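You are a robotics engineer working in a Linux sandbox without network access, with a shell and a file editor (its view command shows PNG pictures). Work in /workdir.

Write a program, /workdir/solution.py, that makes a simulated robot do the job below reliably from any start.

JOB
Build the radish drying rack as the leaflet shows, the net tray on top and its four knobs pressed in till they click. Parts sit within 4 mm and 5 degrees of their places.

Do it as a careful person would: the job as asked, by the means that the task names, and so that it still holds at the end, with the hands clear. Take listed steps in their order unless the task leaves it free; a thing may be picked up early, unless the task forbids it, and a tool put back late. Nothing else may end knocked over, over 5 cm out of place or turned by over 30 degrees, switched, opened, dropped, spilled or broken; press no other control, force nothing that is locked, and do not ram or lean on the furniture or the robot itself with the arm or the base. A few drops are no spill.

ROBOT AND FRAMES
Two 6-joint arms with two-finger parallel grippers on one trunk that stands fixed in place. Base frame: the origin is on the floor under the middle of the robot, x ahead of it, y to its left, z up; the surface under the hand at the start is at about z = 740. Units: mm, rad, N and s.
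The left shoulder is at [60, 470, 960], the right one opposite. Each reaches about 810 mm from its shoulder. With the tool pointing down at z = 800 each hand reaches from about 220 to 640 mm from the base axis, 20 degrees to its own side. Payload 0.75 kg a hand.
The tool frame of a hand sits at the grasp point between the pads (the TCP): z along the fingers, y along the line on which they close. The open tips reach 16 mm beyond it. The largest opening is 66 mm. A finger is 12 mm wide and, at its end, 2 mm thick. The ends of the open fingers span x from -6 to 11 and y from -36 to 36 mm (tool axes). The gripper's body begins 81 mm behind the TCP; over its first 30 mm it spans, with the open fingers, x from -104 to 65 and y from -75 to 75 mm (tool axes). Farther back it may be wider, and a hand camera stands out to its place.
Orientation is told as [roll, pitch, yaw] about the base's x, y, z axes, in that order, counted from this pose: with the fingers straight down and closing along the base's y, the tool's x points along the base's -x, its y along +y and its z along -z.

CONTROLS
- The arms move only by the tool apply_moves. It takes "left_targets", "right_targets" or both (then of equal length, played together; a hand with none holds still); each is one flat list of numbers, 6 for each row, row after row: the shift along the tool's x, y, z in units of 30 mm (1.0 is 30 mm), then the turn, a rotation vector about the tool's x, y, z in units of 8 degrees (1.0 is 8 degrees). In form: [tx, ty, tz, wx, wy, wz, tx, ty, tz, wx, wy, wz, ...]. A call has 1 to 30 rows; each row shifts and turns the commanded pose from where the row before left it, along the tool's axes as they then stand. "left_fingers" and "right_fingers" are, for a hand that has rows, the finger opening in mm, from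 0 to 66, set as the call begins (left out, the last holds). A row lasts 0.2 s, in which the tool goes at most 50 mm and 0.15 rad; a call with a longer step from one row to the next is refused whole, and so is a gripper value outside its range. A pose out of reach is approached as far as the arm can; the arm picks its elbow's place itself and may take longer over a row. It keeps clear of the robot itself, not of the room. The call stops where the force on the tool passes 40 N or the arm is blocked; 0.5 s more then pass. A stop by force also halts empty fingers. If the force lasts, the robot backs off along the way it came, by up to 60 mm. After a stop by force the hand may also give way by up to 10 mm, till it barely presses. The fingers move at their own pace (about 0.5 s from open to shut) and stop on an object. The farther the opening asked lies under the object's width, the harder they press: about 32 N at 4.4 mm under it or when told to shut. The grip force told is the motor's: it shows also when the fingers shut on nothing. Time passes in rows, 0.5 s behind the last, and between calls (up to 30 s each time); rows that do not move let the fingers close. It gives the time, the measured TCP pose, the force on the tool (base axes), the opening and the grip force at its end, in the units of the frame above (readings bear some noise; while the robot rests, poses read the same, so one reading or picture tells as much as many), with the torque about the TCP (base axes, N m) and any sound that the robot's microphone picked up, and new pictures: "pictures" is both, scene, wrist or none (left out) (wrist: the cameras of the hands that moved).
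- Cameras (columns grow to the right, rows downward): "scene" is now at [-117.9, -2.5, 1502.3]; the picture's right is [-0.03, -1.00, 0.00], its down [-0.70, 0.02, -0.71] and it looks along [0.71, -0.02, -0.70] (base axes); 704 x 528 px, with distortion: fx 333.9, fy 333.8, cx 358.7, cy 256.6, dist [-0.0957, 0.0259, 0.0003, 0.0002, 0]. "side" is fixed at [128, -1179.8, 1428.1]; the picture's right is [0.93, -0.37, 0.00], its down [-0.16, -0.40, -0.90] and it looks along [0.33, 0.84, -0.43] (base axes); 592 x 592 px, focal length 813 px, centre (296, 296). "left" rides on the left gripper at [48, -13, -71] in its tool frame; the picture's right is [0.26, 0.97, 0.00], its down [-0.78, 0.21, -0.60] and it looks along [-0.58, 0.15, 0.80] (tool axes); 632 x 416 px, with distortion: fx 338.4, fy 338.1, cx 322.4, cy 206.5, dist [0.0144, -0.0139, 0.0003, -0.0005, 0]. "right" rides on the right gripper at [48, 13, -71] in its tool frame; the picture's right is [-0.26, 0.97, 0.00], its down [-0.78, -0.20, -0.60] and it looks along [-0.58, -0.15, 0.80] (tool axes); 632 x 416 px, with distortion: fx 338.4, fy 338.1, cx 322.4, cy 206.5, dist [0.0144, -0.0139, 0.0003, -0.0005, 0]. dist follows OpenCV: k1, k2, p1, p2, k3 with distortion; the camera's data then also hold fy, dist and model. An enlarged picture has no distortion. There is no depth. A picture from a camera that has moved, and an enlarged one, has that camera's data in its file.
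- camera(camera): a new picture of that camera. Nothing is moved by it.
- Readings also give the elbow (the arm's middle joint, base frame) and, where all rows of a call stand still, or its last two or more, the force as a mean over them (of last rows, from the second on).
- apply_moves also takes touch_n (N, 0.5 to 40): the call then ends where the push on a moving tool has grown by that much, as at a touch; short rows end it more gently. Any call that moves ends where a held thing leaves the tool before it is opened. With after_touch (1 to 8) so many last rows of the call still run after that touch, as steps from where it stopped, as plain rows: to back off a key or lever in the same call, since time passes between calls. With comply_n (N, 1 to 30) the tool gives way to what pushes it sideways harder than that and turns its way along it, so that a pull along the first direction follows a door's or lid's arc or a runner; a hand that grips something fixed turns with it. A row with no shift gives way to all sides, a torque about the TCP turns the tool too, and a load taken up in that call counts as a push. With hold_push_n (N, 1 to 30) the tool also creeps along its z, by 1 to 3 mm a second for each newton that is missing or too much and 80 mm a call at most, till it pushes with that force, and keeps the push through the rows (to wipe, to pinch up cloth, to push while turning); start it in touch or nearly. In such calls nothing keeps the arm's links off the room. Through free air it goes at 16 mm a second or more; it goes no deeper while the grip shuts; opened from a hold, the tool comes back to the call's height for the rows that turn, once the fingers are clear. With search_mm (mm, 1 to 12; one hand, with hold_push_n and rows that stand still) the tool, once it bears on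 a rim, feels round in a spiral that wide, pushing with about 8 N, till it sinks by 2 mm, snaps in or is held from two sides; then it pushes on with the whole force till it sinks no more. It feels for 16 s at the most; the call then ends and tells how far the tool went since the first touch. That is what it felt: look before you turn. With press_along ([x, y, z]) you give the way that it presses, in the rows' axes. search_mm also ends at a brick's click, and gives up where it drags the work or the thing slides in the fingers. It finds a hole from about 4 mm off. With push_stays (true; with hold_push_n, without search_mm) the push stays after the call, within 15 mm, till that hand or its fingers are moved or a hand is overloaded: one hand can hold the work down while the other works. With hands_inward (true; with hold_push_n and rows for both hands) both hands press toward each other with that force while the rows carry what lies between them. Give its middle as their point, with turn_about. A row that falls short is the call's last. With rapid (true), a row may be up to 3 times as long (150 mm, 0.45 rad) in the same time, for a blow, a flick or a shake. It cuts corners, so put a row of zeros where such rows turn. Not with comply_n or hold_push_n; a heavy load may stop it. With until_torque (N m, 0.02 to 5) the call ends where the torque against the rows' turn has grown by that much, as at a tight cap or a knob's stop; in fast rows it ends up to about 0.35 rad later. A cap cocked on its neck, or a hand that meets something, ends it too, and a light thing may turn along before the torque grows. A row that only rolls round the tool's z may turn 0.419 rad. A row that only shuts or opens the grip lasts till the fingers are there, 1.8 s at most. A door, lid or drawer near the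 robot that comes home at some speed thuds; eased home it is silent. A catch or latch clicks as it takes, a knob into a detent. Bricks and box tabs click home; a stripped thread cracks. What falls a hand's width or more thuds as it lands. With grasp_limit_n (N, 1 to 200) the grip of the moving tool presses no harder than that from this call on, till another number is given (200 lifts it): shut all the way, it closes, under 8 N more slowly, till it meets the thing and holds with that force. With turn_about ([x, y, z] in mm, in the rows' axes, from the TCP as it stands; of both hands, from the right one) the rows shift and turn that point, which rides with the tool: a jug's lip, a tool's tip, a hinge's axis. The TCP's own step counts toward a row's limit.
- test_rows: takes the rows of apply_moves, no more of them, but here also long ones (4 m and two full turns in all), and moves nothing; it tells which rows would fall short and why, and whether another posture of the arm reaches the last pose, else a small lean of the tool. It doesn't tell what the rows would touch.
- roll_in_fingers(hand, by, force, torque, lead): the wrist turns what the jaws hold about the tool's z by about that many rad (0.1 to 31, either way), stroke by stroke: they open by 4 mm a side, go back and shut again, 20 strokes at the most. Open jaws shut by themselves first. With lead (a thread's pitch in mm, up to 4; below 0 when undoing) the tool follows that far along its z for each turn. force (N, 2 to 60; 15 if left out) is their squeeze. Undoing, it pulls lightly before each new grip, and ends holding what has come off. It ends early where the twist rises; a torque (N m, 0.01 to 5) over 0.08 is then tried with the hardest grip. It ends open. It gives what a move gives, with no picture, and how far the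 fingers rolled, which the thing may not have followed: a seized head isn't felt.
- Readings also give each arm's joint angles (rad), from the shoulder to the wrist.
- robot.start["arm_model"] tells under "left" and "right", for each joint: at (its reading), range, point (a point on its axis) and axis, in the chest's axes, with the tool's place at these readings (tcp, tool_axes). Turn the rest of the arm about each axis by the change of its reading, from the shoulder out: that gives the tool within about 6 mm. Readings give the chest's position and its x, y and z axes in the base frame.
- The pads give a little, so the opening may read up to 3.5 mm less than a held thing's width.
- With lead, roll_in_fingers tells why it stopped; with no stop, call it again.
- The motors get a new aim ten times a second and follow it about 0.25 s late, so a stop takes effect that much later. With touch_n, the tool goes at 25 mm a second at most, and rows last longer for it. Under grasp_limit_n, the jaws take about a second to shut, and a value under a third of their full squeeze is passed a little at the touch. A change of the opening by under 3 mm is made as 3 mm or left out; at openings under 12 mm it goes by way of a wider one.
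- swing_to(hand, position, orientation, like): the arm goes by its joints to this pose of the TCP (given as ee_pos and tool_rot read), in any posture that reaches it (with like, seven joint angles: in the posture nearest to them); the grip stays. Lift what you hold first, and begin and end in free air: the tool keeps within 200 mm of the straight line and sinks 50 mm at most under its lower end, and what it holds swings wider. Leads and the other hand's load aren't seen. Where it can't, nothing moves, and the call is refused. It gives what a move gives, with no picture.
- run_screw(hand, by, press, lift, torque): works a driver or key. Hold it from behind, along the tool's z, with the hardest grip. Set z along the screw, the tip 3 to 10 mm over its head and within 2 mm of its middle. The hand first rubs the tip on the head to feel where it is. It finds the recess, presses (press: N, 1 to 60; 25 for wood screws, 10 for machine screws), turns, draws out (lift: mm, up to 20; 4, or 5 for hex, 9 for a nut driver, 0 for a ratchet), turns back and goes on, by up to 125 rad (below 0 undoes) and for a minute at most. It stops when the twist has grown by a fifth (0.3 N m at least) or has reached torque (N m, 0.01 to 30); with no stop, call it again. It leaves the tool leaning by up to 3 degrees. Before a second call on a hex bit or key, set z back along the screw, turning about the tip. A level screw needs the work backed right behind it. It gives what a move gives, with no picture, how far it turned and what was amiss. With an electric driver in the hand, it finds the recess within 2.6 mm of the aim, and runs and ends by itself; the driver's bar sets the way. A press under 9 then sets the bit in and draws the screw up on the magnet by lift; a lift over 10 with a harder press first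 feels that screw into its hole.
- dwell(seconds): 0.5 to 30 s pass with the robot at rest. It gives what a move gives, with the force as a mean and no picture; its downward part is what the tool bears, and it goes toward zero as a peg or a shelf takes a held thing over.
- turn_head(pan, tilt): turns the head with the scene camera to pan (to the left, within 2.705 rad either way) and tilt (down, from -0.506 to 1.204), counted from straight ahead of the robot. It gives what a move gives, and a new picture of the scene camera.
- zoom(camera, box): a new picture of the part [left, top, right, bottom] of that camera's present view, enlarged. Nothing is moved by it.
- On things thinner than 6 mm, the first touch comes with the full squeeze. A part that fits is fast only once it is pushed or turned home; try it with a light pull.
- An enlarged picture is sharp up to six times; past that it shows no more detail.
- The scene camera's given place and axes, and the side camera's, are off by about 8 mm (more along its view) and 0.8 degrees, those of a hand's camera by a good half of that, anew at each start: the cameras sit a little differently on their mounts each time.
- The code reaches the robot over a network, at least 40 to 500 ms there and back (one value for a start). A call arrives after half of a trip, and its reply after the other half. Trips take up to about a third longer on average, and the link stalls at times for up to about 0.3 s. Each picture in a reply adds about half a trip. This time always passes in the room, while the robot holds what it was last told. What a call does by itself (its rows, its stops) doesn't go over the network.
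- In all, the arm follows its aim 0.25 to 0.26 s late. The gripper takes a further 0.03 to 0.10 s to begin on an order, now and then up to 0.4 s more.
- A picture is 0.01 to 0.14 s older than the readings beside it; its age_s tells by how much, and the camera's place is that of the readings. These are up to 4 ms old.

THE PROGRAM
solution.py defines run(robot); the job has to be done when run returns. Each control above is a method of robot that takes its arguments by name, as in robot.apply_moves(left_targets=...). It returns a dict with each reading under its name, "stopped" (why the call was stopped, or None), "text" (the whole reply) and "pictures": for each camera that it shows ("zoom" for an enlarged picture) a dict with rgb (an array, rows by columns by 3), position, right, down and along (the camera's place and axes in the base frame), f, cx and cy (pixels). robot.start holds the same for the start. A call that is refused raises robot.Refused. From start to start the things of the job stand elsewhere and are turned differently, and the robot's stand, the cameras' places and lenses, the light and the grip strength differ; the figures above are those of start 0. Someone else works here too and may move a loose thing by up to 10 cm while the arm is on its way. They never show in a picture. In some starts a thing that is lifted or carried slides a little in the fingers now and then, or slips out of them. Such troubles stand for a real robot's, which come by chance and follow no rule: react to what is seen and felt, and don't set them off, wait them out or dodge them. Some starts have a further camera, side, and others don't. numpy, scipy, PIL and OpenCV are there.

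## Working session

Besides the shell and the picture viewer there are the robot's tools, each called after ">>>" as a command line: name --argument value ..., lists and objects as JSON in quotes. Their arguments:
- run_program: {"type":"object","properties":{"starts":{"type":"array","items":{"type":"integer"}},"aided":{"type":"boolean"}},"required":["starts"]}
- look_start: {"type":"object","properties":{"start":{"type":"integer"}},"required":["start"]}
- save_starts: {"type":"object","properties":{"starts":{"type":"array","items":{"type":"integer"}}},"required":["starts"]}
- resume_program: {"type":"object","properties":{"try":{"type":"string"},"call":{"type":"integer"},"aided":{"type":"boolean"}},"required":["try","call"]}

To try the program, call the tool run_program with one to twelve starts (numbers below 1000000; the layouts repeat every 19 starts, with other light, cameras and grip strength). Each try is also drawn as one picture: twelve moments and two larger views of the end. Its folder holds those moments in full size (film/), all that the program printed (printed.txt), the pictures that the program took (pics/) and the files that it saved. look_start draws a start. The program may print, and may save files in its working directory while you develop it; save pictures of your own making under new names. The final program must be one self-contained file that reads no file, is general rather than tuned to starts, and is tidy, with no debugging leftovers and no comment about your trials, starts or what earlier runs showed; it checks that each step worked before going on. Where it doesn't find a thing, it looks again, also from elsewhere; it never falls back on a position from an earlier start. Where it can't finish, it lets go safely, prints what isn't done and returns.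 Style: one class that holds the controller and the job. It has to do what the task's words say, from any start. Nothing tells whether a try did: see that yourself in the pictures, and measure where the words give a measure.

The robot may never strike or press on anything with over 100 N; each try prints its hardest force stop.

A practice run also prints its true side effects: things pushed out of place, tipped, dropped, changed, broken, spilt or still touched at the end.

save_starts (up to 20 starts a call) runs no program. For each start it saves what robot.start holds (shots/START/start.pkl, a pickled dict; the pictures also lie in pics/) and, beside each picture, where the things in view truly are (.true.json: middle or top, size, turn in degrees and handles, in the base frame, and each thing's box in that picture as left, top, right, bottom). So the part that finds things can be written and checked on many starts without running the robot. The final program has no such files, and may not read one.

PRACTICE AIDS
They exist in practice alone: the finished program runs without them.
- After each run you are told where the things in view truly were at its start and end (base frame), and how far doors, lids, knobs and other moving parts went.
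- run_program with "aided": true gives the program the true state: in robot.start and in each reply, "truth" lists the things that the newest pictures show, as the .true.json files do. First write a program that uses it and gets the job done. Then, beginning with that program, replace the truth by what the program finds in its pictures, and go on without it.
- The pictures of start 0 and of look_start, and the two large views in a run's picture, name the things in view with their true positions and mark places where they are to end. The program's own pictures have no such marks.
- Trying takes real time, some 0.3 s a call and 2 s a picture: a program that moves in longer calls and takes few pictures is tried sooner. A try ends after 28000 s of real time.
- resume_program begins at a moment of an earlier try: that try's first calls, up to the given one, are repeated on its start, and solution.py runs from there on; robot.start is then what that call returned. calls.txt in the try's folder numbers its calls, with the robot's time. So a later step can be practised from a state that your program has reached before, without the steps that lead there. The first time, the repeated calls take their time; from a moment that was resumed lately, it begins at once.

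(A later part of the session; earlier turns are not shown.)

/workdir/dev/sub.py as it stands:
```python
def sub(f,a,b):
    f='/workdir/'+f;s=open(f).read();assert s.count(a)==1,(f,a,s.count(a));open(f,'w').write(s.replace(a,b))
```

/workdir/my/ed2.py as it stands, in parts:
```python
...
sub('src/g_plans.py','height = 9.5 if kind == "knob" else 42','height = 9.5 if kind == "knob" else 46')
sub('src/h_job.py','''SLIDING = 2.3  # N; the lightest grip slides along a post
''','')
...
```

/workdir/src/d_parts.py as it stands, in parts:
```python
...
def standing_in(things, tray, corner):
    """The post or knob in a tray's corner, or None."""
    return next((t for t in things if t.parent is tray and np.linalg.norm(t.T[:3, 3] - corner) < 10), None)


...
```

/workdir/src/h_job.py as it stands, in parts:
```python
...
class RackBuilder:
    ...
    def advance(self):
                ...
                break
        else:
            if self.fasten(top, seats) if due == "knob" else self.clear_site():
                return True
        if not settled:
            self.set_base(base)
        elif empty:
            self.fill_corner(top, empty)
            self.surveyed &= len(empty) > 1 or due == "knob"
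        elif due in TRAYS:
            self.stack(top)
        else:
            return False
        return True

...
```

```bash
cd /workdir; grep -nE "prop|survey|!!!|MOVE post|NO ROOM" runs/073_start118/dbg.txt | cut -c1-260 | head -20; sed -n '/MOVE post/,+22p' runs/073_start118/dbg.txt | cut -c1-170 | head -40
```

```text
1:[9 1006s] survey {'post': 1} net tray 527,-390,0; drip tray 470,30,0; board 523,280,0; board 552,-169,0; knob 339,-55,12; knob 432,360,12; knob 418,184,12; knob 384,-274,12 built 9
18:[48 1146s] survey {'post': 1} net tray 527,-390,0; drip tray 470,30,0; board 523,280,-0; board 552,-169,-0; knob 339,-55,12; knob 432,360,12; knob 418,184,12; knob 384,-274,12 built 9
19:[57 1179s] MOVE post 543.9 -273.2 749.5 -> 405.4 -82.0 862.0 right cost 1.5 tilt-in-hand 78
20:[60 1192s]     prop pitch -26 -3.5 -1.2 29.2
23:[60 1192s]   NO ROOM
24:[76 1240s] survey {} net tray 527,-390,0; drip tray 470,30,0; board 523,280,-0; board 552,-169,-0; knob 339,-55,12; knob 432,360,12; knob 418,184,12; knob 384,-274,12; post 558,-270,9 built 9
25:[76 1240s] MOVE post 558.0 -270.5 749.5 -> 405.4 -82.0 862.0 right cost 1.7 tilt-in-hand 78
26:[78 1246s]     prop pitch 23 -14.8 4.7 2.5
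28:[78 1246s] !!! the post is not where it was < look<look<seize<seize<move<move<fill_corner
29:[92 1288s] survey {} net tray 527,-390,0; drip tray 470,30,0; board 523,280,-0; board 552,-169,-0; knob 339,-55,12; knob 432,360,12; knob 418,184,12; knob 384,-274,12; post 543,-273,9 built 9
30:[92 1288s] MOVE post 543.4 -273.1 749.5 -> 405.4 -82.0 862.0 right cost 1.5 tilt-in-hand 90
31:[95 1300s]     prop pitch -26 -2.8 -1.7 28.3
53:[139 1361s] survey {} net tray 527,-390,0; drip tray 470,30,0; board 523,280,-0; board 552,-169,0; knob 339,-55,12; knob 432,360,12; knob 418,184,12; knob 384,-274,12 built 10
73:[182 1430s] survey {} drip tray 472,30,-0; board 523,280,-0; board 552,-169,-0; knob 339,-55,12; knob 432,360,12; knob 418,184,12; knob 384,-274,12 built 11
180:[395 1794s] survey {} drip tray 472,30,0; board 523,280,-0; board 552,-169,-0 built 15
[57 1179s] MOVE post 543.9 -273.2 749.5 -> 405.4 -82.0 862.0 right cost 1.5 tilt-in-hand 78
[60 1192s]     prop pitch -26 -3.5 -1.2 29.2
[60 1192s]   look r post rel -3.3 -1.6 29.1 moved -3.4 -1.6 29.0 a=0.97/96 all=0.97/96 
[60 1192s]     neighbour net tray 1.2 0.2 0.0 0.0 -0.0 0.1
[60 1192s]   NO ROOM
[76 1240s] survey {} net tray 527,-390,0; drip tray 470,30,0; board 523,280,-0; board 552,-169,-0; knob 339,-55,12; knob 432,360,12; knob 418,184,12; knob 384,-274,12; po
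[76 1240s] MOVE post 558.0 -270.5 749.5 -> 405.4 -82.0 862.0 right cost 1.7 tilt-in-hand 78
[78 1246s]     prop pitch 23 -14.8 4.7 2.5
[78 1246s]   look r post rel -17.6 3.1 2.2 moved -17.0 3.2 2.3 a=0.34/97 all=0.34/97 
[78 1246s] !!! the post is not where it was < look<look<seize<seize<move<move<fill_corner
[92 1288s] survey {} net tray 527,-390,0; drip tray 470,30,0; board 523,280,-0; board 552,-169,-0; knob 339,-55,12; knob 432,360,12; knob 418,184,12; knob 384,-274,12; po
[92 1288s] MOVE post 543.4 -273.1 749.5 -> 405.4 -82.0 862.0 right cost 1.5 tilt-in-hand 90
[95 1300s]     prop pitch -26 -2.8 -1.7 28.3
[95 1300s]   look r post rel -2.7 -1.4 28.7 moved -2.8 -1.5 28.5 a=0.99/105 all=0.99/105 
[95 1300s]     neighbour net tray 0.1 -0.1 0.0 0.0 0.0 0.1
[96 1302s]     square n=1 off -0.3 -0.1 -0.5
[101 1308s]     settle z=26.9 n=3 off 0.7 -0.0 0.5 F 2.4 0.2 -0.8
[102 1309s]   grip 17.2
[105 1313s]     lift n=3 -0.9 -0.3 28.7 F 3.1 1.6 -2.7
[106 1314s]   hold r -0.4 0.9 -0.4 -0.1 -0.5 1.0 a=0.79/117
[109 1326s]   look r slatted tray rel -2.2 1.6 1.3 moved -1.9 1.2 0.1 a=0.82/198 all=0.74/298  hold 0.1 0.0 -0.0 0.0 -0.1 -0.2 a=0.62/108
[111 1328s]     settle z=140.3 n=2 off -0.2 -0.1 -4.7 F -0.6 -1.5 0.4
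[114 1332s]     square n=3 off -0.1 -0.1 -0.0
```

```bash
cd /workdir; cat > /tmp/e.py <<'E'
import sys;sys.path.insert(0,'dev')
from sub import sub
sub('src/h_job.py','''            self.surveyed &= len(empty) > 1 or due == "knob"
''','''            self.surveyed &= due == "knob" or not all(standing_in(self.things, top, corner) for corner in corners)
''')
E
python /tmp/e.py; awk 'length>120{print FILENAME": "FNR}' src/*.py; python build.py dbg w
```

```text
2257 lines
```

>>> run_program --starts '[45,121,115,117,118,122,123,124,125,126,127,128]' --aided true

```text
start 45: the program ran to its end; ended at 1251 s after 766 calls; force stops 0; side effects: none; picture: runs/074_start45/film.png
truly, at the start (base frame, mm): drip tray middle [498.0, 20.0, 756.0], turned -73.0 degrees; slatted tray middle [492.0, 481.0, 756.0], turned -138.0 degrees; net tray middle [548.0, -322.0, 756.0], turned 175.0 degrees; bamboo post middle [428.0, 213.0, 785.0], turned -85.0 degrees; bamboo post middle [436.0, -167.0, 785.0], turned -90.0 degrees; bamboo post middle [475.0, 217.0, 785.0], turned -85.0 degrees; bamboo post middle [484.0, -167.0, 785.0], turned -90.0 degrees; bamboo post middle [523.0, 220.0, 785.0], turned -85.0 degrees; bamboo post middle [532.0, -167.0, 785.0], turned -90.0 degrees; bamboo post middle [571.0, 224.0, 785.0], turned -85.0 degrees; bamboo post middle [580.0, -167.0, 785.0], turned -90.0 degrees; corner knob middle [349.0, 36.0, 752.0], turned -54.0 degrees; corner knob middle [311.0, -253.0, 752.0], turned 125.0 degrees; corner knob middle [342.0, 265.0, 752.0], turned 12.0 degrees; corner knob middle [677.0, -108.0, 752.0], turned -157.0 degrees; peg board middle [452.0, 215.0, 748.0], turned -85.0 degrees
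truly, at the end (base frame, mm): drip tray middle [471.0, 11.0, 756.0], turned -88.0 degrees; slatted tray middle [471.0, 11.0, 846.0], turned 92.0 degrees; net tray middle [471.0, 11.0, 936.0], turned -88.0 degrees; bamboo post middle [535.0, 123.0, 801.0], turned -87.0 degrees; bamboo post middle [407.0, -101.0, 801.0], turned -75.0 degrees; bamboo post middle [399.0, 118.0, 801.0], turned -88.0 degrees; bamboo post middle [543.0, -96.0, 891.0], turned -102.0 degrees; bamboo post middle [534.0, 124.0, 891.0], turned -89.0 degrees; bamboo post middle [407.0, -101.0, 891.0], turned -71.0 degrees; bamboo post middle [398.0, 119.0, 891.0], turned -106.0 degrees; bamboo post middle [543.0, -97.0, 801.0], turned -57.0 degrees; corner knob middle [543.0, -96.0, 957.0], turned -56.0 degrees; corner knob middle [398.0, 119.0, 957.0], turned 180.0 degrees; corner knob middle [534.0, 124.0, 957.0], turned 81.0 degrees; corner knob middle [407.0, -101.0, 957.0], turned 156.0 degrees
The rack is built and its four knobs have clicked.
767 calls 1250s cpu 201 | 299:the slatted tray is not where it was | 598:the knob slipped out of the right hand

start 121: the program ran to its end; ended at 1309 s after 748 calls; force stops 0; side effects: none; picture: runs/074_start121/film.png
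truly, at the start (base frame, mm): drip tray middle [498.0, 20.0, 756.0], turned -73.0 degrees; slatted tray middle [492.0, 481.0, 756.0], turned -138.0 degrees; net tray middle [548.0, -322.0, 756.0], turned 175.0 degrees; bamboo post middle [428.0, 213.0, 785.0], turned -85.0 degrees; bamboo post middle [436.0, -167.0, 785.0], turned -90.0 degrees; bamboo post middle [475.0, 217.0, 785.0], turned -85.0 degrees; bamboo post middle [484.0, -167.0, 785.0], turned -90.0 degrees; bamboo post middle [523.0, 220.0, 785.0], turned -85.0 degrees; bamboo post middle [532.0, -167.0, 785.0], turned -90.0 degrees; bamboo post middle [571.0, 224.0, 785.0], turned -85.0 degrees; bamboo post middle [580.0, -167.0, 785.0], turned -90.0 degrees; corner knob middle [349.0, 36.0, 752.0], turned -54.0 degrees; corner knob middle [311.0, -253.0, 752.0], turned 125.0 degrees; corner knob middle [342.0, 265.0, 752.0], turned 12.0 degrees; corner knob middle [677.0, -108.0, 752.0], turned -157.0 degrees; peg board middle [452.0, 215.0, 748.0], turned -85.0 degrees
truly, at the end (base frame, mm): drip tray middle [466.0, 24.0, 756.0], turned -90.0 degrees; slatted tray middle [466.0, 24.0, 846.0], turned 90.0 degrees; net tray middle [465.0, 25.0, 936.0], turned -90.0 degrees; bamboo post middle [533.0, 135.0, 801.0], turned -87.0 degrees; bamboo post middle [398.0, -86.0, 801.0], turned -90.0 degrees; bamboo post middle [398.0, 134.0, 801.0], turned -120.0 degrees; bamboo post middle [534.0, -85.0, 891.0], turned -90.0 degrees; bamboo post middle [533.0, 135.0, 891.0], turned -90.0 degrees; bamboo post middle [398.0, -86.0, 891.0], turned -76.0 degrees; bamboo post middle [397.0, 134.0, 891.0], turned -71.0 degrees; bamboo post middle [534.0, -85.0, 801.0], turned -49.0 degrees; corner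 knob middle [534.0, -85.0, 957.0], turned -124.0 degrees; corner knob middle [397.0, 134.0, 957.0], turned -149.0 degrees; corner knob middle [533.0, 135.0, 957.0], turned 76.0 degrees; corner knob middle [398.0, -86.0, 957.0], turned -83.0 degrees
The rack is built and its four knobs have clicked.
749 calls 1309s cpu 255 | 82:the drip tray is not where it was | 240:the knob lies askew in the right hand | 264:the knob is not where it was

start 115: the program ran to its end; ended at 1455 s after 846 calls; force stops 0; side effects: none; picture: runs/074_start115/film.png
truly, at the start (base frame, mm): drip tray middle [592.0, -52.0, 756.0], turned 73.0 degrees; slatted tray middle [666.0, 328.0, 756.0], turned 61.0 degrees; net tray middle [526.0, -505.0, 756.0], turned -72.0 degrees; bamboo post middle [486.0, 127.0, 785.0], turned -90.0 degrees; bamboo post middle [486.0, -267.0, 785.0], turned -90.0 degrees; bamboo post middle [534.0, 127.0, 785.0], turned -90.0 degrees; bamboo post middle [534.0, -267.0, 785.0], turned -90.0 degrees; bamboo post middle [582.0, 127.0, 785.0], turned -90.0 degrees; bamboo post middle [582.0, -267.0, 785.0], turned -90.0 degrees; bamboo post middle [630.0, 127.0, 785.0], turned -90.0 degrees; bamboo post middle [630.0, -267.0, 785.0], turned -90.0 degrees; corner knob middle [365.0, -60.0, 752.0], turned -105.0 degrees; corner knob middle [461.0, -310.0, 752.0], turned 130.0 degrees; corner knob middle [443.0, 60.0, 752.0], turned -88.0 degrees; corner knob middle [426.0, -148.0, 752.0], turned 107.0 degrees; peg board middle [510.0, -267.0, 748.0], turned -90.0 degrees
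truly, at the end (base frame, mm): drip tray middle [496.0, -66.0, 756.0], turned 104.0 degrees; slatted tray middle [496.0, -66.0, 846.0], turned 104.0 degrees; net tray middle [496.0, -66.0, 936.0], turned -76.0 degrees; bamboo post middle [536.0, 57.0, 801.0], turned -105.0 degrees; bamboo post middle [588.0, -157.0, 801.0], turned -107.0 degrees; bamboo post middle [404.0, 25.0, 801.0], turned -106.0 degrees; bamboo post middle [456.0, -189.0, 801.0], turned -77.0 degrees; bamboo post middle [535.0, 57.0, 891.0], turned -105.0 degrees; bamboo post middle [588.0, -157.0, 891.0], turned -87.0 degrees; bamboo post middle [404.0, 25.0, 891.0], turned -106.0 degrees; bamboo post middle [456.0, -189.0, 891.0], turned -46.0 degrees; corner knob middle [535.0, 57.0, 957.0], turned 138.0 degrees; corner knob middle [588.0, -156.0, 957.0], turned -108.0 degrees; corner knob middle [403.0, 25.0, 957.0], turned -150.0 degrees; corner knob middle [456.0, -189.0, 957.0], turned -42.0 degrees
The rack is built and its four knobs have clicked.
847 calls 1454s cpu 324

start 117: the program ran to its end; ended at 1056 s after 540 calls; force stops 0; side effects: none; picture: runs/074_start117/film.png
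truly, at the start (base frame, mm): drip tray middle [468.0, 99.0, 756.0], turned 6.0 degrees; slatted tray middle [548.0, 465.0, 756.0], turned -86.0 degrees; net tray middle [492.0, -373.0, 756.0], turned 33.0 degrees; bamboo post middle [376.0, 260.0, 785.0], turned -101.0 degrees; bamboo post middle [468.0, -137.0, 785.0], turned -93.0 degrees; bamboo post middle [424.0, 251.0, 785.0], turned -101.0 degrees; bamboo post middle [516.0, -140.0, 785.0], turned -93.0 degrees; bamboo post middle [471.0, 242.0, 785.0], turned -101.0 degrees; bamboo post middle [564.0, -142.0, 785.0], turned -93.0 degrees; bamboo post middle [518.0, 232.0, 785.0], turned -101.0 degrees; bamboo post middle [612.0, -144.0, 785.0], turned -93.0 degrees; corner knob middle [367.0, -79.0, 752.0], turned -89.0 degrees; corner knob middle [288.0, -74.0, 752.0], turned -129.0 degrees; corner knob middle [690.0, 209.0, 752.0], turned -28.0 degrees; corner knob middle [514.0, -57.0, 752.0], turned -160.0 degrees; peg board middle [492.0, -138.0, 748.0], turned -93.0 degrees
truly, at the end (base frame, mm): drip tray middle [506.0, 47.0, 756.0], turned -17.0 degrees; slatted tray middle [506.0, 47.0, 846.0], turned 163.0 degrees; net tray middle [492.0, -373.0, 756.0], turned 33.0 degrees; bamboo post middle [631.0, 80.0, 801.0], turned -167.0 degrees; bamboo post middle [591.0, -50.0, 801.0], turned -48.0 degrees; bamboo post middle [421.0, 144.0, 801.0], turned -137.0 degrees; bamboo post middle [381.0, 14.0, 801.0], turned -77.0 degrees; bamboo post middle [654.0, -91.0, 750.0], turned 11.0 degrees; bamboo post middle [420.0, 144.0, 891.0], turned -33.0 degrees; bamboo post middle [631.0, 80.0, 891.0], turned -33.0 degrees; bamboo post middle [592.0, -50.0, 891.0], turned -93.0 degrees; corner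 knob middle [367.0, -79.0, 752.0], turned -89.0 degrees; corner knob middle [288.0, -74.0, 752.0], turned -129.0 degrees; corner knob middle [690.0, 209.0, 752.0], turned -28.0 degrees; corner knob middle [379.0, -242.0, 752.0], turned 90.0 degrees
Not done: upper posts, net tray, knobs (a part cannot be brought to its place).
541 calls 1054s cpu 226 | 368:the post is not where it was | 506:a part cannot be brought to its place | 512:a part cannot be brought to its place | 516:a part cannot be brought to its place | 520:a part cannot be brought to its place | 524:a part cannot be brought to its place | 528:a part cannot be brought to its place | 532:a part cannot be brought to its place | 536:a part cannot be brought to its place | 540:a part cannot be brought to its place

start 118: the program ran to its end; ended at 1361 s after 797 calls; force stops 0; side effects: none; picture: runs/074_start118/film.png
truly, at the start (base frame, mm): drip tray middle [512.0, -11.0, 756.0], turned 163.0 degrees; slatted tray middle [552.0, 510.0, 756.0], turned 90.0 degrees; net tray middle [522.0, -398.0, 756.0], turned 90.0 degrees; bamboo post middle [498.0, 272.0, 785.0], turned -92.0 degrees; bamboo post middle [528.0, -178.0, 785.0], turned -95.0 degrees; bamboo post middle [546.0, 270.0, 785.0], turned -92.0 degrees; bamboo post middle [576.0, -182.0, 785.0], turned -95.0 degrees; bamboo post middle [594.0, 268.0, 785.0], turned -92.0 degrees; bamboo post middle [624.0, -186.0, 785.0], turned -95.0 degrees; bamboo post middle [642.0, 267.0, 785.0], turned -92.0 degrees; bamboo post middle [672.0, -190.0, 785.0], turned -95.0 degrees; corner knob middle [414.0, 180.0, 752.0], turned -51.0 degrees; corner knob middle [383.0, -283.0, 752.0], turned 149.0 degrees; corner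 knob middle [658.0, 146.0, 752.0], turned -154.0 degrees; corner knob middle [334.0, -58.0, 752.0], turned -57.0 degrees; peg board middle [552.0, -180.0, 748.0], turned -95.0 degrees
truly, at the end (base frame, mm): drip tray middle [462.0, 16.0, 756.0], turned 92.0 degrees; slatted tray middle [462.0, 16.0, 846.0], turned 92.0 degrees; net tray middle [462.0, 16.0, 936.0], turned 92.0 degrees; bamboo post middle [526.0, 129.0, 801.0], turned -88.0 degrees; bamboo post middle [533.0, -91.0, 801.0], turned -111.0 degrees; bamboo post middle [391.0, 124.0, 801.0], turned -119.0 degrees; bamboo post middle [397.0, -96.0, 801.0], turned -57.0 degrees; bamboo post middle [526.0, 129.0, 891.0], turned -119.0 degrees; bamboo post middle [533.0, -91.0, 891.0], turned -89.0 degrees; bamboo post middle [390.0, 124.0, 891.0], turned -116.0 degrees; bamboo post middle [397.0, -96.0, 891.0], turned -73.0 degrees; corner knob middle [390.0, 124.0, 957.0], turned -132.0 degrees; corner knob middle [533.0, -91.0, 957.0], turned -100.0 degrees; corner knob middle [526.0, 129.0, 957.0], turned 98.0 degrees; corner knob middle [397.0, -96.0, 957.0], turned -75.0 degrees
The rack is built and its four knobs have clicked.
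798 calls 1360s cpu 275 | 343:the slatted tray slipped out of the left hand

start 122: the program ran to its end; ended at 1434 s after 728 calls; force stops 0; side effects: none; picture: runs/074_start122/film.png
truly, at the start (base frame, mm): drip tray middle [495.0, 68.0, 756.0], turned 143.0 degrees; slatted tray middle [621.0, 443.0, 756.0], turned -12.0 degrees; net tray middle [436.0, -367.0, 756.0], turned 29.0 degrees; bamboo post middle [448.0, 281.0, 785.0], turned -91.0 degrees; bamboo post middle [459.0, -111.0, 785.0], turned -89.0 degrees; bamboo post middle [496.0, 280.0, 785.0], turned -91.0 degrees; bamboo post middle [507.0, -111.0, 785.0], turned -89.0 degrees; bamboo post middle [544.0, 279.0, 785.0], turned -91.0 degrees; bamboo post middle [555.0, -110.0, 785.0], turned -89.0 degrees; bamboo post middle [592.0, 278.0, 785.0], turned -91.0 degrees; bamboo post middle [603.0, -109.0, 785.0], turned -89.0 degrees; corner knob middle [299.0, 353.0, 752.0], turned -80.0 degrees; corner knob middle [346.0, -203.0, 752.0], turned -167.0 degrees; corner knob middle [306.0, 175.0, 752.0], turned 73.0 degrees; corner knob middle [459.0, -186.0, 752.0], turned -1.0 degrees; peg board middle [483.0, -111.0, 748.0], turned -89.0 degrees
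truly, at the end (base frame, mm): drip tray middle [447.0, 71.0, 756.0], turned 91.0 degrees; slatted tray middle [447.0, 72.0, 846.0], turned 91.0 degrees; net tray middle [447.0, 72.0, 936.0], turned 91.0 degrees; bamboo post middle [513.0, 183.0, 801.0], turned -105.0 degrees; bamboo post middle [517.0, -37.0, 801.0], turned -78.0 degrees; bamboo post middle [377.0, 180.0, 801.0], turned -119.0 degrees; bamboo post middle [382.0, -40.0, 801.0], turned -59.0 degrees; bamboo post middle [513.0, 183.0, 891.0], turned -105.0 degrees; bamboo post middle [518.0, -37.0, 891.0], turned -73.0 degrees; bamboo post middle [377.0, 180.0, 891.0], turned -119.0 degrees; bamboo post middle [382.0, -40.0, 891.0], turned -89.0 degrees; corner knob middle [513.0, 183.0, 957.0], turned 90.0 degrees; corner knob middle [518.0, -37.0, 957.0], turned -88.0 degrees; corner knob middle [377.0, 180.0, 957.0], turned 62.0 degrees; corner knob middle [382.0, -40.0, 957.0], turned 167.0 degrees
The rack is built and its four knobs have clicked.
729 calls 1432s cpu 195 | 248:the slatted tray slipped out of the left hand | 456:the net tray slipped out of the right hand

start 123: the program ran to its end; ended at 1401 s after 762 calls; force stops 0; side effects: none; picture: runs/074_start123/film.png
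truly, at the start (base frame, mm): drip tray middle [577.0, 93.0, 756.0], turned -57.0 degrees; slatted tray middle [632.0, 495.0, 756.0], turned -110.0 degrees; net tray middle [467.0, -363.0, 756.0], turned -23.0 degrees; bamboo post middle [476.0, 291.0, 785.0], turned -93.0 degrees; bamboo post middle [419.0, -148.0, 785.0], turned -90.0 degrees; bamboo post middle [524.0, 288.0, 785.0], turned -93.0 degrees; bamboo post middle [467.0, -148.0, 785.0], turned -90.0 degrees; bamboo post middle [572.0, 285.0, 785.0], turned -93.0 degrees; bamboo post middle [515.0, -148.0, 785.0], turned -90.0 degrees; bamboo post middle [620.0, 283.0, 785.0], turned -93.0 degrees; bamboo post middle [563.0, -148.0, 785.0], turned -90.0 degrees; corner knob middle [343.0, 202.0, 752.0], turned -173.0 degrees; corner knob middle [322.0, -28.0, 752.0], turned -67.0 degrees; corner knob middle [440.0, 473.0, 752.0], turned -164.0 degrees; corner knob middle [400.0, -26.0, 752.0], turned -110.0 degrees; peg board middle [443.0, -148.0, 748.0], turned -90.0 degrees
truly, at the end (base frame, mm): drip tray middle [441.0, 41.0, 756.0], turned -89.0 degrees; slatted tray middle [441.0, 41.0, 846.0], turned -89.0 degrees; net tray middle [441.0, 41.0, 936.0], turned -89.0 degrees; bamboo post middle [508.0, 152.0, 801.0], turned -105.0 degrees; bamboo post middle [511.0, -68.0, 801.0], turned -74.0 degrees; bamboo post middle [372.0, 150.0, 801.0], turned -119.0 degrees; bamboo post middle [375.0, -70.0, 801.0], turned -77.0 degrees; bamboo post middle [508.0, 152.0, 891.0], turned -106.0 degrees; bamboo post middle [510.0, -68.0, 891.0], turned -78.0 degrees; bamboo post middle [372.0, 150.0, 891.0], turned -119.0 degrees; bamboo post middle [374.0, -70.0, 891.0], turned -105.0 degrees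; corner knob middle [511.0, -68.0, 957.0], turned 114.0 degrees; corner knob middle [375.0, -70.0, 957.0], turned 132.0 degrees; corner knob middle [508.0, 152.0, 957.0], turned 91.0 degrees; corner knob middle [372.0, 150.0, 957.0], turned 108.0 degrees
The rack is built and its four knobs have clicked.
763 calls 1401s cpu 395 | 318:the slatted tray is not where it was

start 124: the program ran to its end; ended at 1295 s after 768 calls; force stops 0; side effects: none; picture: runs/074_start124/film.png
truly, at the start (base frame, mm): drip tray middle [459.0, -74.0, 756.0], turned 88.0 degrees; slatted tray middle [449.0, 397.0, 756.0], turned -11.0 degrees; net tray middle [482.0, -506.0, 756.0], turned -113.0 degrees; bamboo post middle [499.0, 179.0, 785.0], turned -85.0 degrees; bamboo post middle [398.0, -270.0, 785.0], turned -84.0 degrees; bamboo post middle [547.0, 183.0, 785.0], turned -85.0 degrees; bamboo post middle [446.0, -265.0, 785.0], turned -84.0 degrees; bamboo post middle [595.0, 187.0, 785.0], turned -85.0 degrees; bamboo post middle [493.0, -259.0, 785.0], turned -84.0 degrees; bamboo post middle [643.0, 191.0, 785.0], turned -85.0 degrees; bamboo post middle [541.0, -254.0, 785.0], turned -84.0 degrees; corner knob middle [341.0, -54.0, 752.0], turned -74.0 degrees; corner knob middle [300.0, 69.0, 752.0], turned 6.0 degrees; corner knob middle [386.0, 101.0, 752.0], turned -109.0 degrees; corner knob middle [298.0, -107.0, 752.0], turned -98.0 degrees; peg board middle [422.0, -267.0, 748.0], turned -84.0 degrees
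truly, at the end (base frame, mm): drip tray middle [461.0, -20.0, 756.0], turned 89.0 degrees; slatted tray middle [461.0, -20.0, 846.0], turned 90.0 degrees; net tray middle [461.0, -20.0, 936.0], turned -90.0 degrees; bamboo post middle [530.0, 89.0, 801.0], turned -97.0 degrees; bamboo post middle [529.0, -131.0, 801.0], turned -77.0 degrees; bamboo post middle [394.0, 91.0, 801.0], turned -103.0 degrees; bamboo post middle [393.0, -130.0, 801.0], turned -78.0 degrees; bamboo post middle [530.0, 90.0, 891.0], turned -105.0 degrees; bamboo post middle [529.0, -130.0, 891.0], turned -90.0 degrees; bamboo post middle [394.0, 90.0, 891.0], turned -104.0 degrees; bamboo post middle [393.0, -130.0, 891.0], turned -60.0 degrees; corner knob middle [394.0, 90.0, 957.0], turned 110.0 degrees; corner knob middle [393.0, -130.0, 957.0], turned 114.0 degrees; corner knob middle [530.0, 90.0, 957.0], turned 56.0 degrees; corner knob middle [421.0, 71.0, 760.0], turned 116.0 degrees
Not done: knobs (a part cannot be brought to its place).
769 calls 1295s cpu 423 | 677:the knob slipped out of the right hand | 734:a part cannot be brought to its place | 740:a part cannot be brought to its place | 744:a part cannot be brought to its place | 748:a part cannot be brought to its place | 752:a part cannot be brought to its place | 756:a part cannot be brought to its place | 760:a part cannot be brought to its place | 764:a part cannot be brought to its place | 768:a part cannot be brought to its place

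start 125: the program ran to its end; ended at 1341 s after 770 calls; force stops 0; side effects: none; picture: runs/074_start125/film.png
truly, at the start (base frame, mm): drip tray middle [513.0, -101.0, 756.0], turned -80.0 degrees; slatted tray middle [587.0, 263.0, 756.0], turned -165.0 degrees; net tray middle [438.0, -535.0, 756.0], turned 87.0 degrees; bamboo post middle [356.0, 71.0, 785.0], turned -90.0 degrees; bamboo post middle [386.0, -317.0, 785.0], turned -90.0 degrees; bamboo post middle [404.0, 71.0, 785.0], turned -90.0 degrees; bamboo post middle [434.0, -317.0, 785.0], turned -90.0 degrees; bamboo post middle [452.0, 71.0, 785.0], turned -90.0 degrees; bamboo post middle [482.0, -317.0, 785.0], turned -90.0 degrees; bamboo post middle [500.0, 71.0, 785.0], turned -90.0 degrees; bamboo post middle [530.0, -317.0, 785.0], turned -90.0 degrees; corner knob middle [353.0, -14.0, 752.0], turned 24.0 degrees; corner knob middle [306.0, -111.0, 752.0], turned -44.0 degrees; corner knob middle [369.0, 276.0, 752.0], turned -77.0 degrees; corner knob middle [341.0, -248.0, 752.0], turned 97.0 degrees; peg board middle [380.0, 71.0, 748.0], turned -90.0 degrees
truly, at the end (base frame, mm): drip tray middle [437.0, -123.0, 756.0], turned -90.0 degrees; slatted tray middle [437.0, -123.0, 846.0], turned 90.0 degrees; net tray middle [437.0, -123.0, 936.0], turned -89.0 degrees; bamboo post middle [504.0, -13.0, 801.0], turned -73.0 degrees; bamboo post middle [506.0, -233.0, 801.0], turned -89.0 degrees; bamboo post middle [368.0, -14.0, 801.0], turned -128.0 degrees; bamboo post middle [370.0, -234.0, 801.0], turned -74.0 degrees; bamboo post middle [504.0, -13.0, 891.0], turned -112.0 degrees; bamboo post middle [506.0, -233.0, 891.0], turned -90.0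 degrees; bamboo post middle [368.0, -14.0, 891.0], turned -107.0 degrees; bamboo post middle [369.0, -234.0, 891.0], turned -105.0 degrees; corner knob middle [368.0, -14.0, 957.0], turned -161.0 degrees; corner knob middle [370.0, -234.0, 957.0], turned 118.0 degrees; corner knob middle [504.0, -12.0, 957.0], turned 90.0 degrees; corner knob middle [506.0, -232.0, 957.0], turned -55.0 degrees
The rack is built and its four knobs have clicked.
771 calls 1341s cpu 265

start 126: the program ran to its end; ended at 1514 s after 788 calls; force stops 0; side effects: none; picture: runs/074_start126/film.png
truly, at the start (base frame, mm): drip tray middle [554.0, 58.0, 756.0], turned 20.0 degrees; slatted tray middle [489.0, 468.0, 756.0], turned -138.0 degrees; net tray middle [510.0, -428.0, 756.0], turned 83.0 degrees; bamboo post middle [449.0, 216.0, 785.0], turned -91.0 degrees; bamboo post middle [488.0, -159.0, 785.0], turned -105.0 degrees; bamboo post middle [497.0, 215.0, 785.0], turned -91.0 degrees; bamboo post middle [534.0, -172.0, 785.0], turned -105.0 degrees; bamboo post middle [545.0, 214.0, 785.0], turned -91.0 degrees; bamboo post middle [580.0, -185.0, 785.0], turned -105.0 degrees; bamboo post middle [593.0, 214.0, 785.0], turned -91.0 degrees; bamboo post middle [627.0, -197.0, 785.0], turned -105.0 degrees; corner knob middle [651.0, 250.0, 752.0], turned -25.0 degrees; corner knob middle [347.0, -258.0, 752.0], turned -161.0 degrees; corner knob middle [310.0, -3.0, 752.0], turned -83.0 degrees; corner knob middle [359.0, -20.0, 752.0], turned -113.0 degrees; peg board middle [511.0, -166.0, 748.0], turned -105.0 degrees
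truly, at the end (base frame, mm): drip tray middle [484.0, 22.0, 756.0], turned 1.0 degrees; slatted tray middle [484.0, 22.0, 846.0], turned -179.0 degrees; net tray middle [484.0, 23.0, 936.0], turned -179.0 degrees; bamboo post middle [593.0, 92.0, 801.0], turned -148.0 degrees; bamboo post middle [596.0, -44.0, 801.0], turned -44.0 degrees; bamboo post middle [373.0, 88.0, 801.0], turned -105.0 degrees; bamboo post middle [376.0, -48.0, 801.0], turned -73.0 degrees; bamboo post middle [373.0, 88.0, 891.0], turned -146.0 degrees; bamboo post middle [596.0, -43.0, 891.0], turned -58.0 degrees; bamboo post middle [593.0, 93.0, 891.0], turned -91.0 degrees; bamboo post middle [376.0, -48.0, 891.0], turned -73.0 degrees; corner knob middle [593.0, 93.0, 957.0], turned 105.0 degrees; corner knob middle [596.0, -43.0, 957.0], turned -88.0 degrees; corner knob middle [376.0, -48.0, 957.0], turned -68.0 degrees; corner knob middle [373.0, 88.0, 957.0], turned -145.0 degrees
The rack is built and its four knobs have clicked.
789 calls 1513s cpu 218 | 391:the left arm cannot reach

start 127: the program ran to its end; ended at 1441 s after 833 calls; force stops 0; side effects: none; picture: runs/074_start127/film.png
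truly, at the start (base frame, mm): drip tray middle [587.0, 186.0, 756.0], turned 71.0 degrees; slatted tray middle [509.0, 619.0, 756.0], turned 51.0 degrees; net tray middle [499.0, -183.0, 756.0], turned 110.0 degrees; bamboo post middle [407.0, 413.0, 785.0], turned -88.0 degrees; bamboo post middle [427.0, -1.0, 785.0], turned -90.0 degrees; bamboo post middle [455.0, 414.0, 785.0], turned -88.0 degrees; bamboo post middle [475.0, -1.0, 785.0], turned -90.0 degrees; bamboo post middle [503.0, 416.0, 785.0], turned -88.0 degrees; bamboo post middle [523.0, 0.0, 785.0], turned -90.0 degrees; bamboo post middle [551.0, 417.0, 785.0], turned -88.0 degrees; bamboo post middle [571.0, 0.0, 785.0], turned -90.0 degrees; corner knob middle [350.0, 77.0, 752.0], turned -30.0 degrees; corner knob middle [329.0, -95.0, 752.0], turned -7.0 degrees; corner knob middle [406.0, 137.0, 752.0], turned 145.0 degrees; corner knob middle [327.0, 282.0, 752.0], turned 155.0 degrees; peg board middle [451.0, -1.0, 748.0], turned -90.0 degrees
truly, at the end (base frame, mm): drip tray middle [452.0, 182.0, 756.0], turned 91.0 degrees; slatted tray middle [451.0, 182.0, 846.0], turned -89.0 degrees; net tray middle [451.0, 182.0, 936.0], turned 91.0 degrees; bamboo post middle [518.0, 293.0, 801.0], turned -105.0 degrees; bamboo post middle [521.0, 73.0, 801.0], turned -77.0 degrees; bamboo post middle [382.0, 291.0, 801.0], turned -103.0 degrees; bamboo post middle [385.0, 72.0, 801.0], turned -120.0 degrees; bamboo post middle [518.0, 293.0, 891.0], turned -104.0 degrees; bamboo post middle [521.0, 73.0, 891.0], turned -74.0 degrees; bamboo post middle [382.0, 291.0, 891.0], turned -103.0 degrees; bamboo post middle [385.0, 71.0, 891.0], turned -74.0 degrees; corner knob middle [521.0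, 73.0, 957.0], turned -58.0 degrees; corner knob middle [382.0, 291.0, 957.0], turned 85.0 degrees; corner knob middle [385.0, 71.0, 957.0], turned -91.0 degrees; corner knob middle [518.0, 293.0, 957.0], turned 127.0 degrees; peg board middle [430.0, 414.0, 748.0], turned -88.0 degrees
The rack is built and its four knobs have clicked.
834 calls 1440s cpu 224 | 136:the knob is not where it was | 341:the slatted tray is not where it was

start 128: the program ran to its end; ended at 1382 s after 821 calls; force stops 0; side effects: none; picture: runs/074_start128/film.png
truly, at the start (base frame, mm): drip tray middle [597.0, 70.0, 756.0], turned -161.0 degrees; slatted tray middle [511.0, 414.0, 756.0], turned 4.0 degrees; net tray middle [483.0, -295.0, 756.0], turned 32.0 degrees; bamboo post middle [420.0, 271.0, 785.0], turned -91.0 degrees; bamboo post middle [436.0, -117.0, 785.0], turned -90.0 degrees; bamboo post middle [468.0, 270.0, 785.0], turned -91.0 degrees; bamboo post middle [484.0, -117.0, 785.0], turned -90.0 degrees; bamboo post middle [516.0, 269.0, 785.0], turned -91.0 degrees; bamboo post middle [532.0, -117.0, 785.0], turned -90.0 degrees; bamboo post middle [564.0, 269.0, 785.0], turned -91.0 degrees; bamboo post middle [580.0, -117.0, 785.0], turned -90.0 degrees; corner knob middle [341.0, 27.0, 752.0], turned -84.0 degrees; corner knob middle [389.0, -37.0, 752.0], turned -20.0 degrees; corner knob middle [671.0, 263.0, 752.0], turned -179.0 degrees; corner knob middle [312.0, -51.0, 752.0], turned 130.0 degrees; peg board middle [444.0, 271.0, 748.0], turned -91.0 degrees
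truly, at the end (base frame, mm): drip tray middle [439.0, 78.0, 756.0], turned -90.0 degrees; slatted tray middle [439.0, 78.0, 846.0], turned -91.0 degrees; net tray middle [439.0, 78.0, 936.0], turned 89.0 degrees; bamboo post middle [508.0, 187.0, 801.0], turned -90.0 degrees; bamboo post middle [506.0, -32.0, 801.0], turned -72.0 degrees; bamboo post middle [372.0, 189.0, 801.0], turned -104.0 degrees; bamboo post middle [370.0, -31.0, 801.0], turned -62.0 degrees; bamboo post middle [508.0, 187.0, 891.0], turned -90.0 degrees; bamboo post middle [506.0, -33.0, 891.0], turned -75.0 degrees; bamboo post middle [372.0, 189.0, 891.0], turned -77.0 degrees; bamboo post middle [369.0, -31.0, 891.0], turned -60.0 degrees; corner knob middle [508.0, 187.0, 957.0], turned 123.0 degrees; corner knob middle [370.0, -31.0, 957.0], turned -91.0 degrees; corner knob middle [372.0, 189.0, 957.0], turned 145.0 degrees; corner knob middle [506.0, -33.0, 957.0], turned -127.0 degrees
The rack is built and its four knobs have clicked.
822 calls 1381s cpu 325
```

```bash
cd /workdir; n=$(grep -n "^\[368 .*!!!" runs/074_start117/dbg.txt | cut -d: -f1); sed -n "$((n-42)),$((n+4))p" runs/074_start117/dbg.txt | cut -c1-200; grep -E "MOVE|site|HEARD" runs/074_start117/dbg.txt | cut -c1-140
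```

```text
[289 610s] MOVE slatted tray 547.1 475.9 740.0 -> 502.4 55.4 830.0 left cost 1.3 tilt-in-hand 12
[291 626s]   look l slatted tray rel 1.0 0.8 0.7 moved 0.5 0.8 0.0 a=0.82/234 all=0.82/234 
[291 626s]     square n=0 off 0.4 0.1 0.3
[294 630s]     settle z=29.4 n=1 off 0.2 0.6 -0.2 F 1.0 -0.4 1.9
[295 631s]   grip 7.5
[298 636s]     lift n=3 0.8 -0.2 29.4 F 0.3 -0.3 -3.5
[299 637s]   hold l 0.2 -0.6 0.1 -0.1 0.3 0.1 a=0.82/118
[302 645s]   look l drip tray rel -1.2 0.9 -0.3 moved -1.1 0.5 -0.0 a=0.89/351 all=0.88/951  hold -0.1 0.1 0.3 -0.2 -0.2 0.1 a=0.87/94
[304 648s]     settle z=120.0 n=2 off -0.2 -0.3 -2.0 F -2.8 2.5 -1.8
[306 650s]     square n=2 off -0.1 0.2 -0.2
[310 655s]     glide n=4 from 1.2 -0.8 30.6 to -0.5 -0.2 16.7 F 2.4 -1.9 -1.1
[312 656s]   look l drip tray rel 0.3 -0.3 -0.2 moved 0.4 -0.1 0.0 a=0.85/356 all=0.85/949  hold -0.0 0.0 0.1 -0.1 -0.1 0.0 a=0.95/102
[315 660s]     glide n=3 from -0.6 -0.1 16.7 to -0.0 -0.7 14.2 F 1.0 -1.0 -1.4
[319 664s]     glide n=4 from -0.0 -0.7 14.2 to -0.8 1.0 6.4 F 0.1 0.1 -1.5
[322 667s]     glide n=3 from -0.8 1.0 6.4 to 0.8 -0.4 1.0 F 0.8 -0.2 1.5
[323 668s]     bear slatted tray went 0.4 -0.1 -0.8 F 0.2 -0.6 11.1 t0 z847 sway 0000 -> t0 z846 sway 0000
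[323 668s]   lower True -1.2 0.1 0.5 0.7 2.0 -0.0
[326 674s]   look l slatted tray rel 0.8 -0.1 -0.4 moved 0.5 -0.2 -0.1 a=0.96/206 all=0.92/232 
[326 674s]   left OK 0.3 -0.4 89.9 tilt 0.2
[331 682s] survey {} net tray 500,-364,0; drip tray 503,55,0; board 401,264,-0; board 498,-128,0; knob 390,-234,12; knob 290,-70,12; knob 372,-75,12; knob 696,220,12 built 6
[331 682s] MOVE post 471.6 251.1 756.0 -> 625.8 94.6 862.0 left cost 2.4 tilt-in-hand 34
[333 696s]   look l post rel -0.4 0.4 0.2 moved -0.3 0.5 0.0 a=1.00/88 all=0.89/218 
[333 696s]     square n=0 off 0.7 0.6 -0.1
[337 701s]     settle z=64.5 n=2 off -0.1 0.5 -0.7 F -1.5 0.5 -1.6
[338 702s]   grip 17.3
[341 706s]     lift n=3 1.0 0.6 30.6 F 0.7 0.4 -2.7
[342 707s]   hold l -0.3 0.1 0.1 0.4 0.0 -0.3 a=0.73/145
[345 718s]   look l slatted tray rel -1.7 0.3 -0.4 moved -1.5 0.1 -0.0 a=0.86/77 all=0.86/77  hold -0.1 0.1 0.1 -0.0 0.0 -0.0 a=0.71/150
[346 719s]     settle z=139.9 n=1 off -0.0 0.3 -1.1 F -5.0 3.1 -1.3
[346 719s]     square n=0 off 0.1 0.3 -0.0
[351 724s]     glide n=4 from 0.0 -0.3 28.6 to -0.2 0.2 15.7 F 3.1 -2.4 0.7
[352 725s]   look l slatted tray rel 0.3 -0.2 -0.1 moved 0.3 -0.2 -0.0 a=0.80/76 all=0.80/76  hold -0.0 0.0 0.1 0.0 0.1 -0.1 a=0.72/149
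[354 728s]     glide n=2 from -0.5 0.3 15.8 to 0.3 -0.3 13.0 F 1.4 -2.0 0.2
[358 732s]     glide n=4 from 0.3 -0.3 13.0 to 0.4 0.3 7.4 F -0.9 1.4 0.0
[359 733s]   hold l -0.1 0.0 0.1 0.0 -0.1 -0.1 a=0.68/139
[361 736s]     glide n=2 from 0.5 0.4 7.3 to 0.9 0.3 -1.0 F 2.8 -2.1 2.6
[363 740s]     LEAN 1.4 true t0 z891 sway 0000 went 0.8 -0.5 -17.2 level 38 a=0.54 all=0.68
[365 743s]     LEAN 0.3 true t0 z891 sway 0000 went -0.6 0.1 -27.7 level 28 a=0.52 all=0.68
[365 743s]     STROKE True F 2.7 -1.7 2.6
[365 743s]   lower True 0.0 0.0 0.0 0.0 0.3 -0.0
[367 747s] HEARD thud
[368 748s]   look l post rel 8.6 -3.6 0.8 moved 6.9 -3.7 0.0 a=0.01/101 all=0.55/240 
[368 748s] !!! the post is not where it was < look<look<leave<leave<move<move<fill_corner
[373 756s] survey {} net tray 500,-364,-0; drip tray 509,57,0; board 400,264,-0; board 498,-128,0; knob 390,-234,12; knob 290,-70,12; knob 372,-75,12; knob 696,220,12; post 665,-108,9 built 6
[373 756s] MOVE post 518.5 242.7 756.0 -> 633.8 91.3 862.0 left cost 2.4 tilt-in-hand 42
[375 774s]   look l post rel -1.0 1.3 -0.1 moved -0.8 1.2 0.0 a=0.97/59 all=0.98/83 
[375 774s]     square n=0 off -0.3 0.3 0.5
[48 162s] MOVE knob 514.5 -48.4 751.6 -> 390.0 -240.0 751.6 right cost 2.8 tilt-in-hand 102
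[92 311s]   site 500.0 55.0 740.0 165 got 500.8 57.3 740.0 -14
[97 319s] MOVE post 377.0 269.0 756.0 -> 625.5 94.7 772.0 left cost 1.9 tilt-in-hand 34
[166 426s] MOVE post 424.1 261.3 756.0 -> 410.4 148.2 772.0 left cost 1.0 tilt-in-hand 10
[203 478s] MOVE post 473.3 -128.0 756.0 -> 591.3 -36.6 772.0 right cost 1.7 tilt-in-hand 34
[243 546s] MOVE post 521.0 -129.4 756.0 -> 378.0 16.0 772.0 right cost 0.9 tilt-in-hand 18
[289 610s] MOVE slatted tray 547.1 475.9 740.0 -> 502.4 55.4 830.0 left cost 1.3 tilt-in-hand 12
[331 682s] MOVE post 471.6 251.1 756.0 -> 625.8 94.6 862.0 left cost 2.4 tilt-in-hand 34
[367 747s] HEARD thud
[373 756s] MOVE post 518.5 242.7 756.0 -> 633.8 91.3 862.0 left cost 2.4 tilt-in-hand 42
[429 849s] MOVE post 569.8 -131.5 756.0 -> 421.9 153.7 862.1 right cost 3.8 tilt-in-hand 50
[469 918s] MOVE post 617.5 -132.5 756.0 -> 595.3 -38.7 861.9 right cost 1.6 tilt-in-hand 34
```

```bash
cd /workdir; n=$(grep -n "^\[677 .*!!!" runs/074_start124/dbg.txt | cut -d: -f1); sed -n "$((n-10)),$((n+3))p" runs/074_start124/dbg.txt | cut -c1-220; echo; n=$(grep -n "^\[598 .*!!!" runs/074_start45/dbg.txt | cut -d: -f1); sed -n "$((n-8)),$((n+3))p" runs/074_start45/dbg.txt | cut -c1-220; echo; n=$(grep -n "^\[391 .*!!!" runs/074_start126/dbg.txt | cut -d: -f1); sed -n "$((n-8)),$((n+3))p" runs/074_start126/dbg.txt | cut -c1-220; echo;  n=$(grep -n "^\[240 .*!!!" runs/074_start121/dbg.txt | cut -d: -f1); sed -n "$((n-8)),$((n+12))p" runs/074_start121/dbg.txt | cut -c1-220
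```

```text
[661 1108s]     lift n=3 -0.4 -0.7 31.3 F -3.2 3.8 -1.9
[661 1108s]   pressed F 12.7
[661 1108s] MOVE knob 295.7 -111.3 751.6 -> 527.7 -129.6 954.5 right cost 3.6 tilt-in-hand 90
[665 1125s]   look r knob rel -0.3 0.5 0.3 moved -0.2 0.5 0.0 a=0.99/88 all=0.99/88 
[665 1125s]     square n=0 off -0.4 1.0 -0.1
[670 1130s]     settle z=18.4 n=3 off 0.5 -0.2 0.6 F 0.1 -1.3 -0.2
[671 1131s]   grip 22.6
[674 1135s]     lift n=3 -0.8 0.1 30.2 F 0.1 1.3 -0.4
[675 1136s]   hold r 0.1 0.4 -0.8 -0.1 0.1 0.2 a=0.80/126
[677 1148s] HEARD thud
[677 1148s] !!! the knob slipped out of the right hand < send<drive<travel<leave<leave<move<move
[684 1157s] survey {} drip tray 460,-20,0; board 420,-268,0; board 519,181,0; knob 411,252,12; knob 430,73,12 built 13
[684 1157s] MOVE knob 410.7 252.4 751.6 -> 391.3 -129.4 954.3 left cost 3.0 tilt-in-hand 78
[686 1169s]   look l knob rel 0.8 -0.0 0.3 moved 0.7 -0.0 -0.0 a=0.94/84 all=0.94/84 

[585 964s]   pressed F 10.4
[585 964s] MOVE knob 300.1 -250.3 751.6 -> 391.6 118.2 954.4 right cost 3.0 tilt-in-hand 65
[589 979s]   look r knob rel -0.3 -0.6 0.6 moved -0.4 -0.5 0.0 a=0.94/81 all=0.94/81 
[589 979s]     square n=0 off -0.1 0.7 -0.1
[592 982s]     settle z=20.7 n=1 off 0.4 0.4 0.3 F 1.0 -0.3 1.1
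[593 983s]   grip 22.5
[596 987s]     lift n=3 -0.4 -0.2 30.5 F 1.3 0.8 -2.7
[597 988s]   hold r 0.8 -0.2 -1.9 -0.0 1.2 -0.1 a=0.68/103
[598 990s] !!! the knob slipped out of the right hand < send<drive<travel<leave<leave<move<move
[606 1002s] survey {} drip tray 463,10,0; board 445,214,-0; board 450,-169,0; knob 450,-533,12; knob 469,-460,12; knob 315,-224,12 built 12
[606 1002s] MOVE knob 314.7 -224.5 751.6 -> 391.9 117.9 954.3 right cost 3.2 tilt-in-hand 78
[609 1016s]   look r knob rel -0.4 -0.4 0.2 moved -0.5 -0.5 0.0 a=1.00/85 all=1.00/85 

[380 784s]     STROKE False F 1.4 -1.1 0.7
[380 784s]   lower False -1.4 1.1 7.5 -0.4 0.8 0.1
[383 789s]     lift n=3 -0.0 0.6 21.0 F -1.7 1.5 -1.3
[384 790s]   grip 17.5
[386 792s]   look l slatted tray rel 0.1 0.1 0.1 moved 0.1 0.2 0.0 a=0.94/138 all=0.94/140  hold -0.5 0.2 0.4 0.2 -2.7 -0.1 a=0.86/133
[388 795s]     settle z=140.6 n=2 off -0.5 -0.0 -0.4 F -1.0 1.3 -1.4
[390 798s]     lift n=2 2.3 -1.3 14.2 F -1.9 1.4 -1.5
[391 799s]   grip 17.5
[391 799s] !!! the left arm cannot reach < reach<square_up<square_up<lower<lower<leave<leave
[398 816s] survey {} net tray 508,-426,0; drip tray 481,25,0; board 470,217,0; board 509,-164,-0; knob 309,-155,12; knob 410,-222,12; knob 341,-259,12; knob 653,252,12 built 6
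[398 816s] MOVE post 554.9 797.8 1003.0 -> 369.7 89.7 862.0 left cost 0.6 tilt-in-hand 23
[402 841s]   look l slatted tray rel 0.6 1.4 1.1 moved 0.4 1.4 0.0 a=0.90/233 all=0.86/389  hold 0.1 0.0 -0.1 -0.1 -0.1 0.1 a=0.81/70

[228 504s]   left OK 109.7 67.9 32.1 tilt 0.4
[228 504s] MOVE knob 669.0 -107.0 751.6 -> 470.0 -460.0 751.6 right cost 12.4 tilt-in-hand 133
[230 511s]   look r knob rel 0.7 0.7 0.9 moved 0.5 0.7 -0.0 a=0.80/101 all=0.80/101 
[231 512s]     square n=1 off 0.1 -0.0 0.1
[235 516s]     settle z=20.0 n=2 off 0.2 0.5 0.8 F -0.9 0.3 0.4
[236 517s]   grip 22.4
[239 521s]     lift n=3 1.3 0.7 30.5 F 1.2 0.9 -2.5
[240 522s]   hold r 0.3 -0.5 0.2 0.1 0.1 -0.0 a=0.08/132
[240 522s] !!! the knob lies askew in the right hand < move<move<lay_aside<clear_site<advance<advance
[247 540s] survey {} net tray 545,-321,0; slatted tray 482,483,0; drip tray 460,25,0; board 443,217,0; board 455,-166,0; knob 338,267,12; knob 450,-548,12; knob 305,-251,12 built 4
[247 540s] PUT BACK knob
[251 566s]   look r   hold 0.0 -0.1 -0.0 0.1 0.0 -0.0 a=0.03/148
[252 566s]     settle z=41.6 n=1 off 0.5 -0.0 -0.9 F -3.9 -0.4 0.0
[252 566s]     square n=0 off 0.1 0.2 -0.3
[261 574s]     glide n=9 from 0.9 0.0 29.1 to 0.7 -0.5 -0.1 F -6.1 -0.6 8.8
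[261 574s]   lower True -0.0 0.6 -0.3 -0.1 0.1 0.4
[264 578s]   look r knob rel 2.2 6.0 0.4 moved 2.2 5.2 1.4 a=0.21/106 all=0.21/106 
[264 578s] !!! the knob is not where it was < look<look<leave<leave<put_back<put_back<advance
[270 589s] survey {} net tray 545,-321,0; slatted tray 482,483,0; drip tray 460,25,0; board 443,217,0; board 455,-166,0; knob 338,267,12; knob 449,-548,12; knob 474,-452,12; knob 305,-251,12 built 4
[270 589s] MOVE post 431.3 -166.5 756.0 -> 392.8 -85.4 772.0 right cost 1.0 tilt-in-hand 18
[272 604s]   look r post rel 0.4 0.4 0.4 moved 0.2 0.1 0.0 a=1.00/80 all=0.95/221 
```

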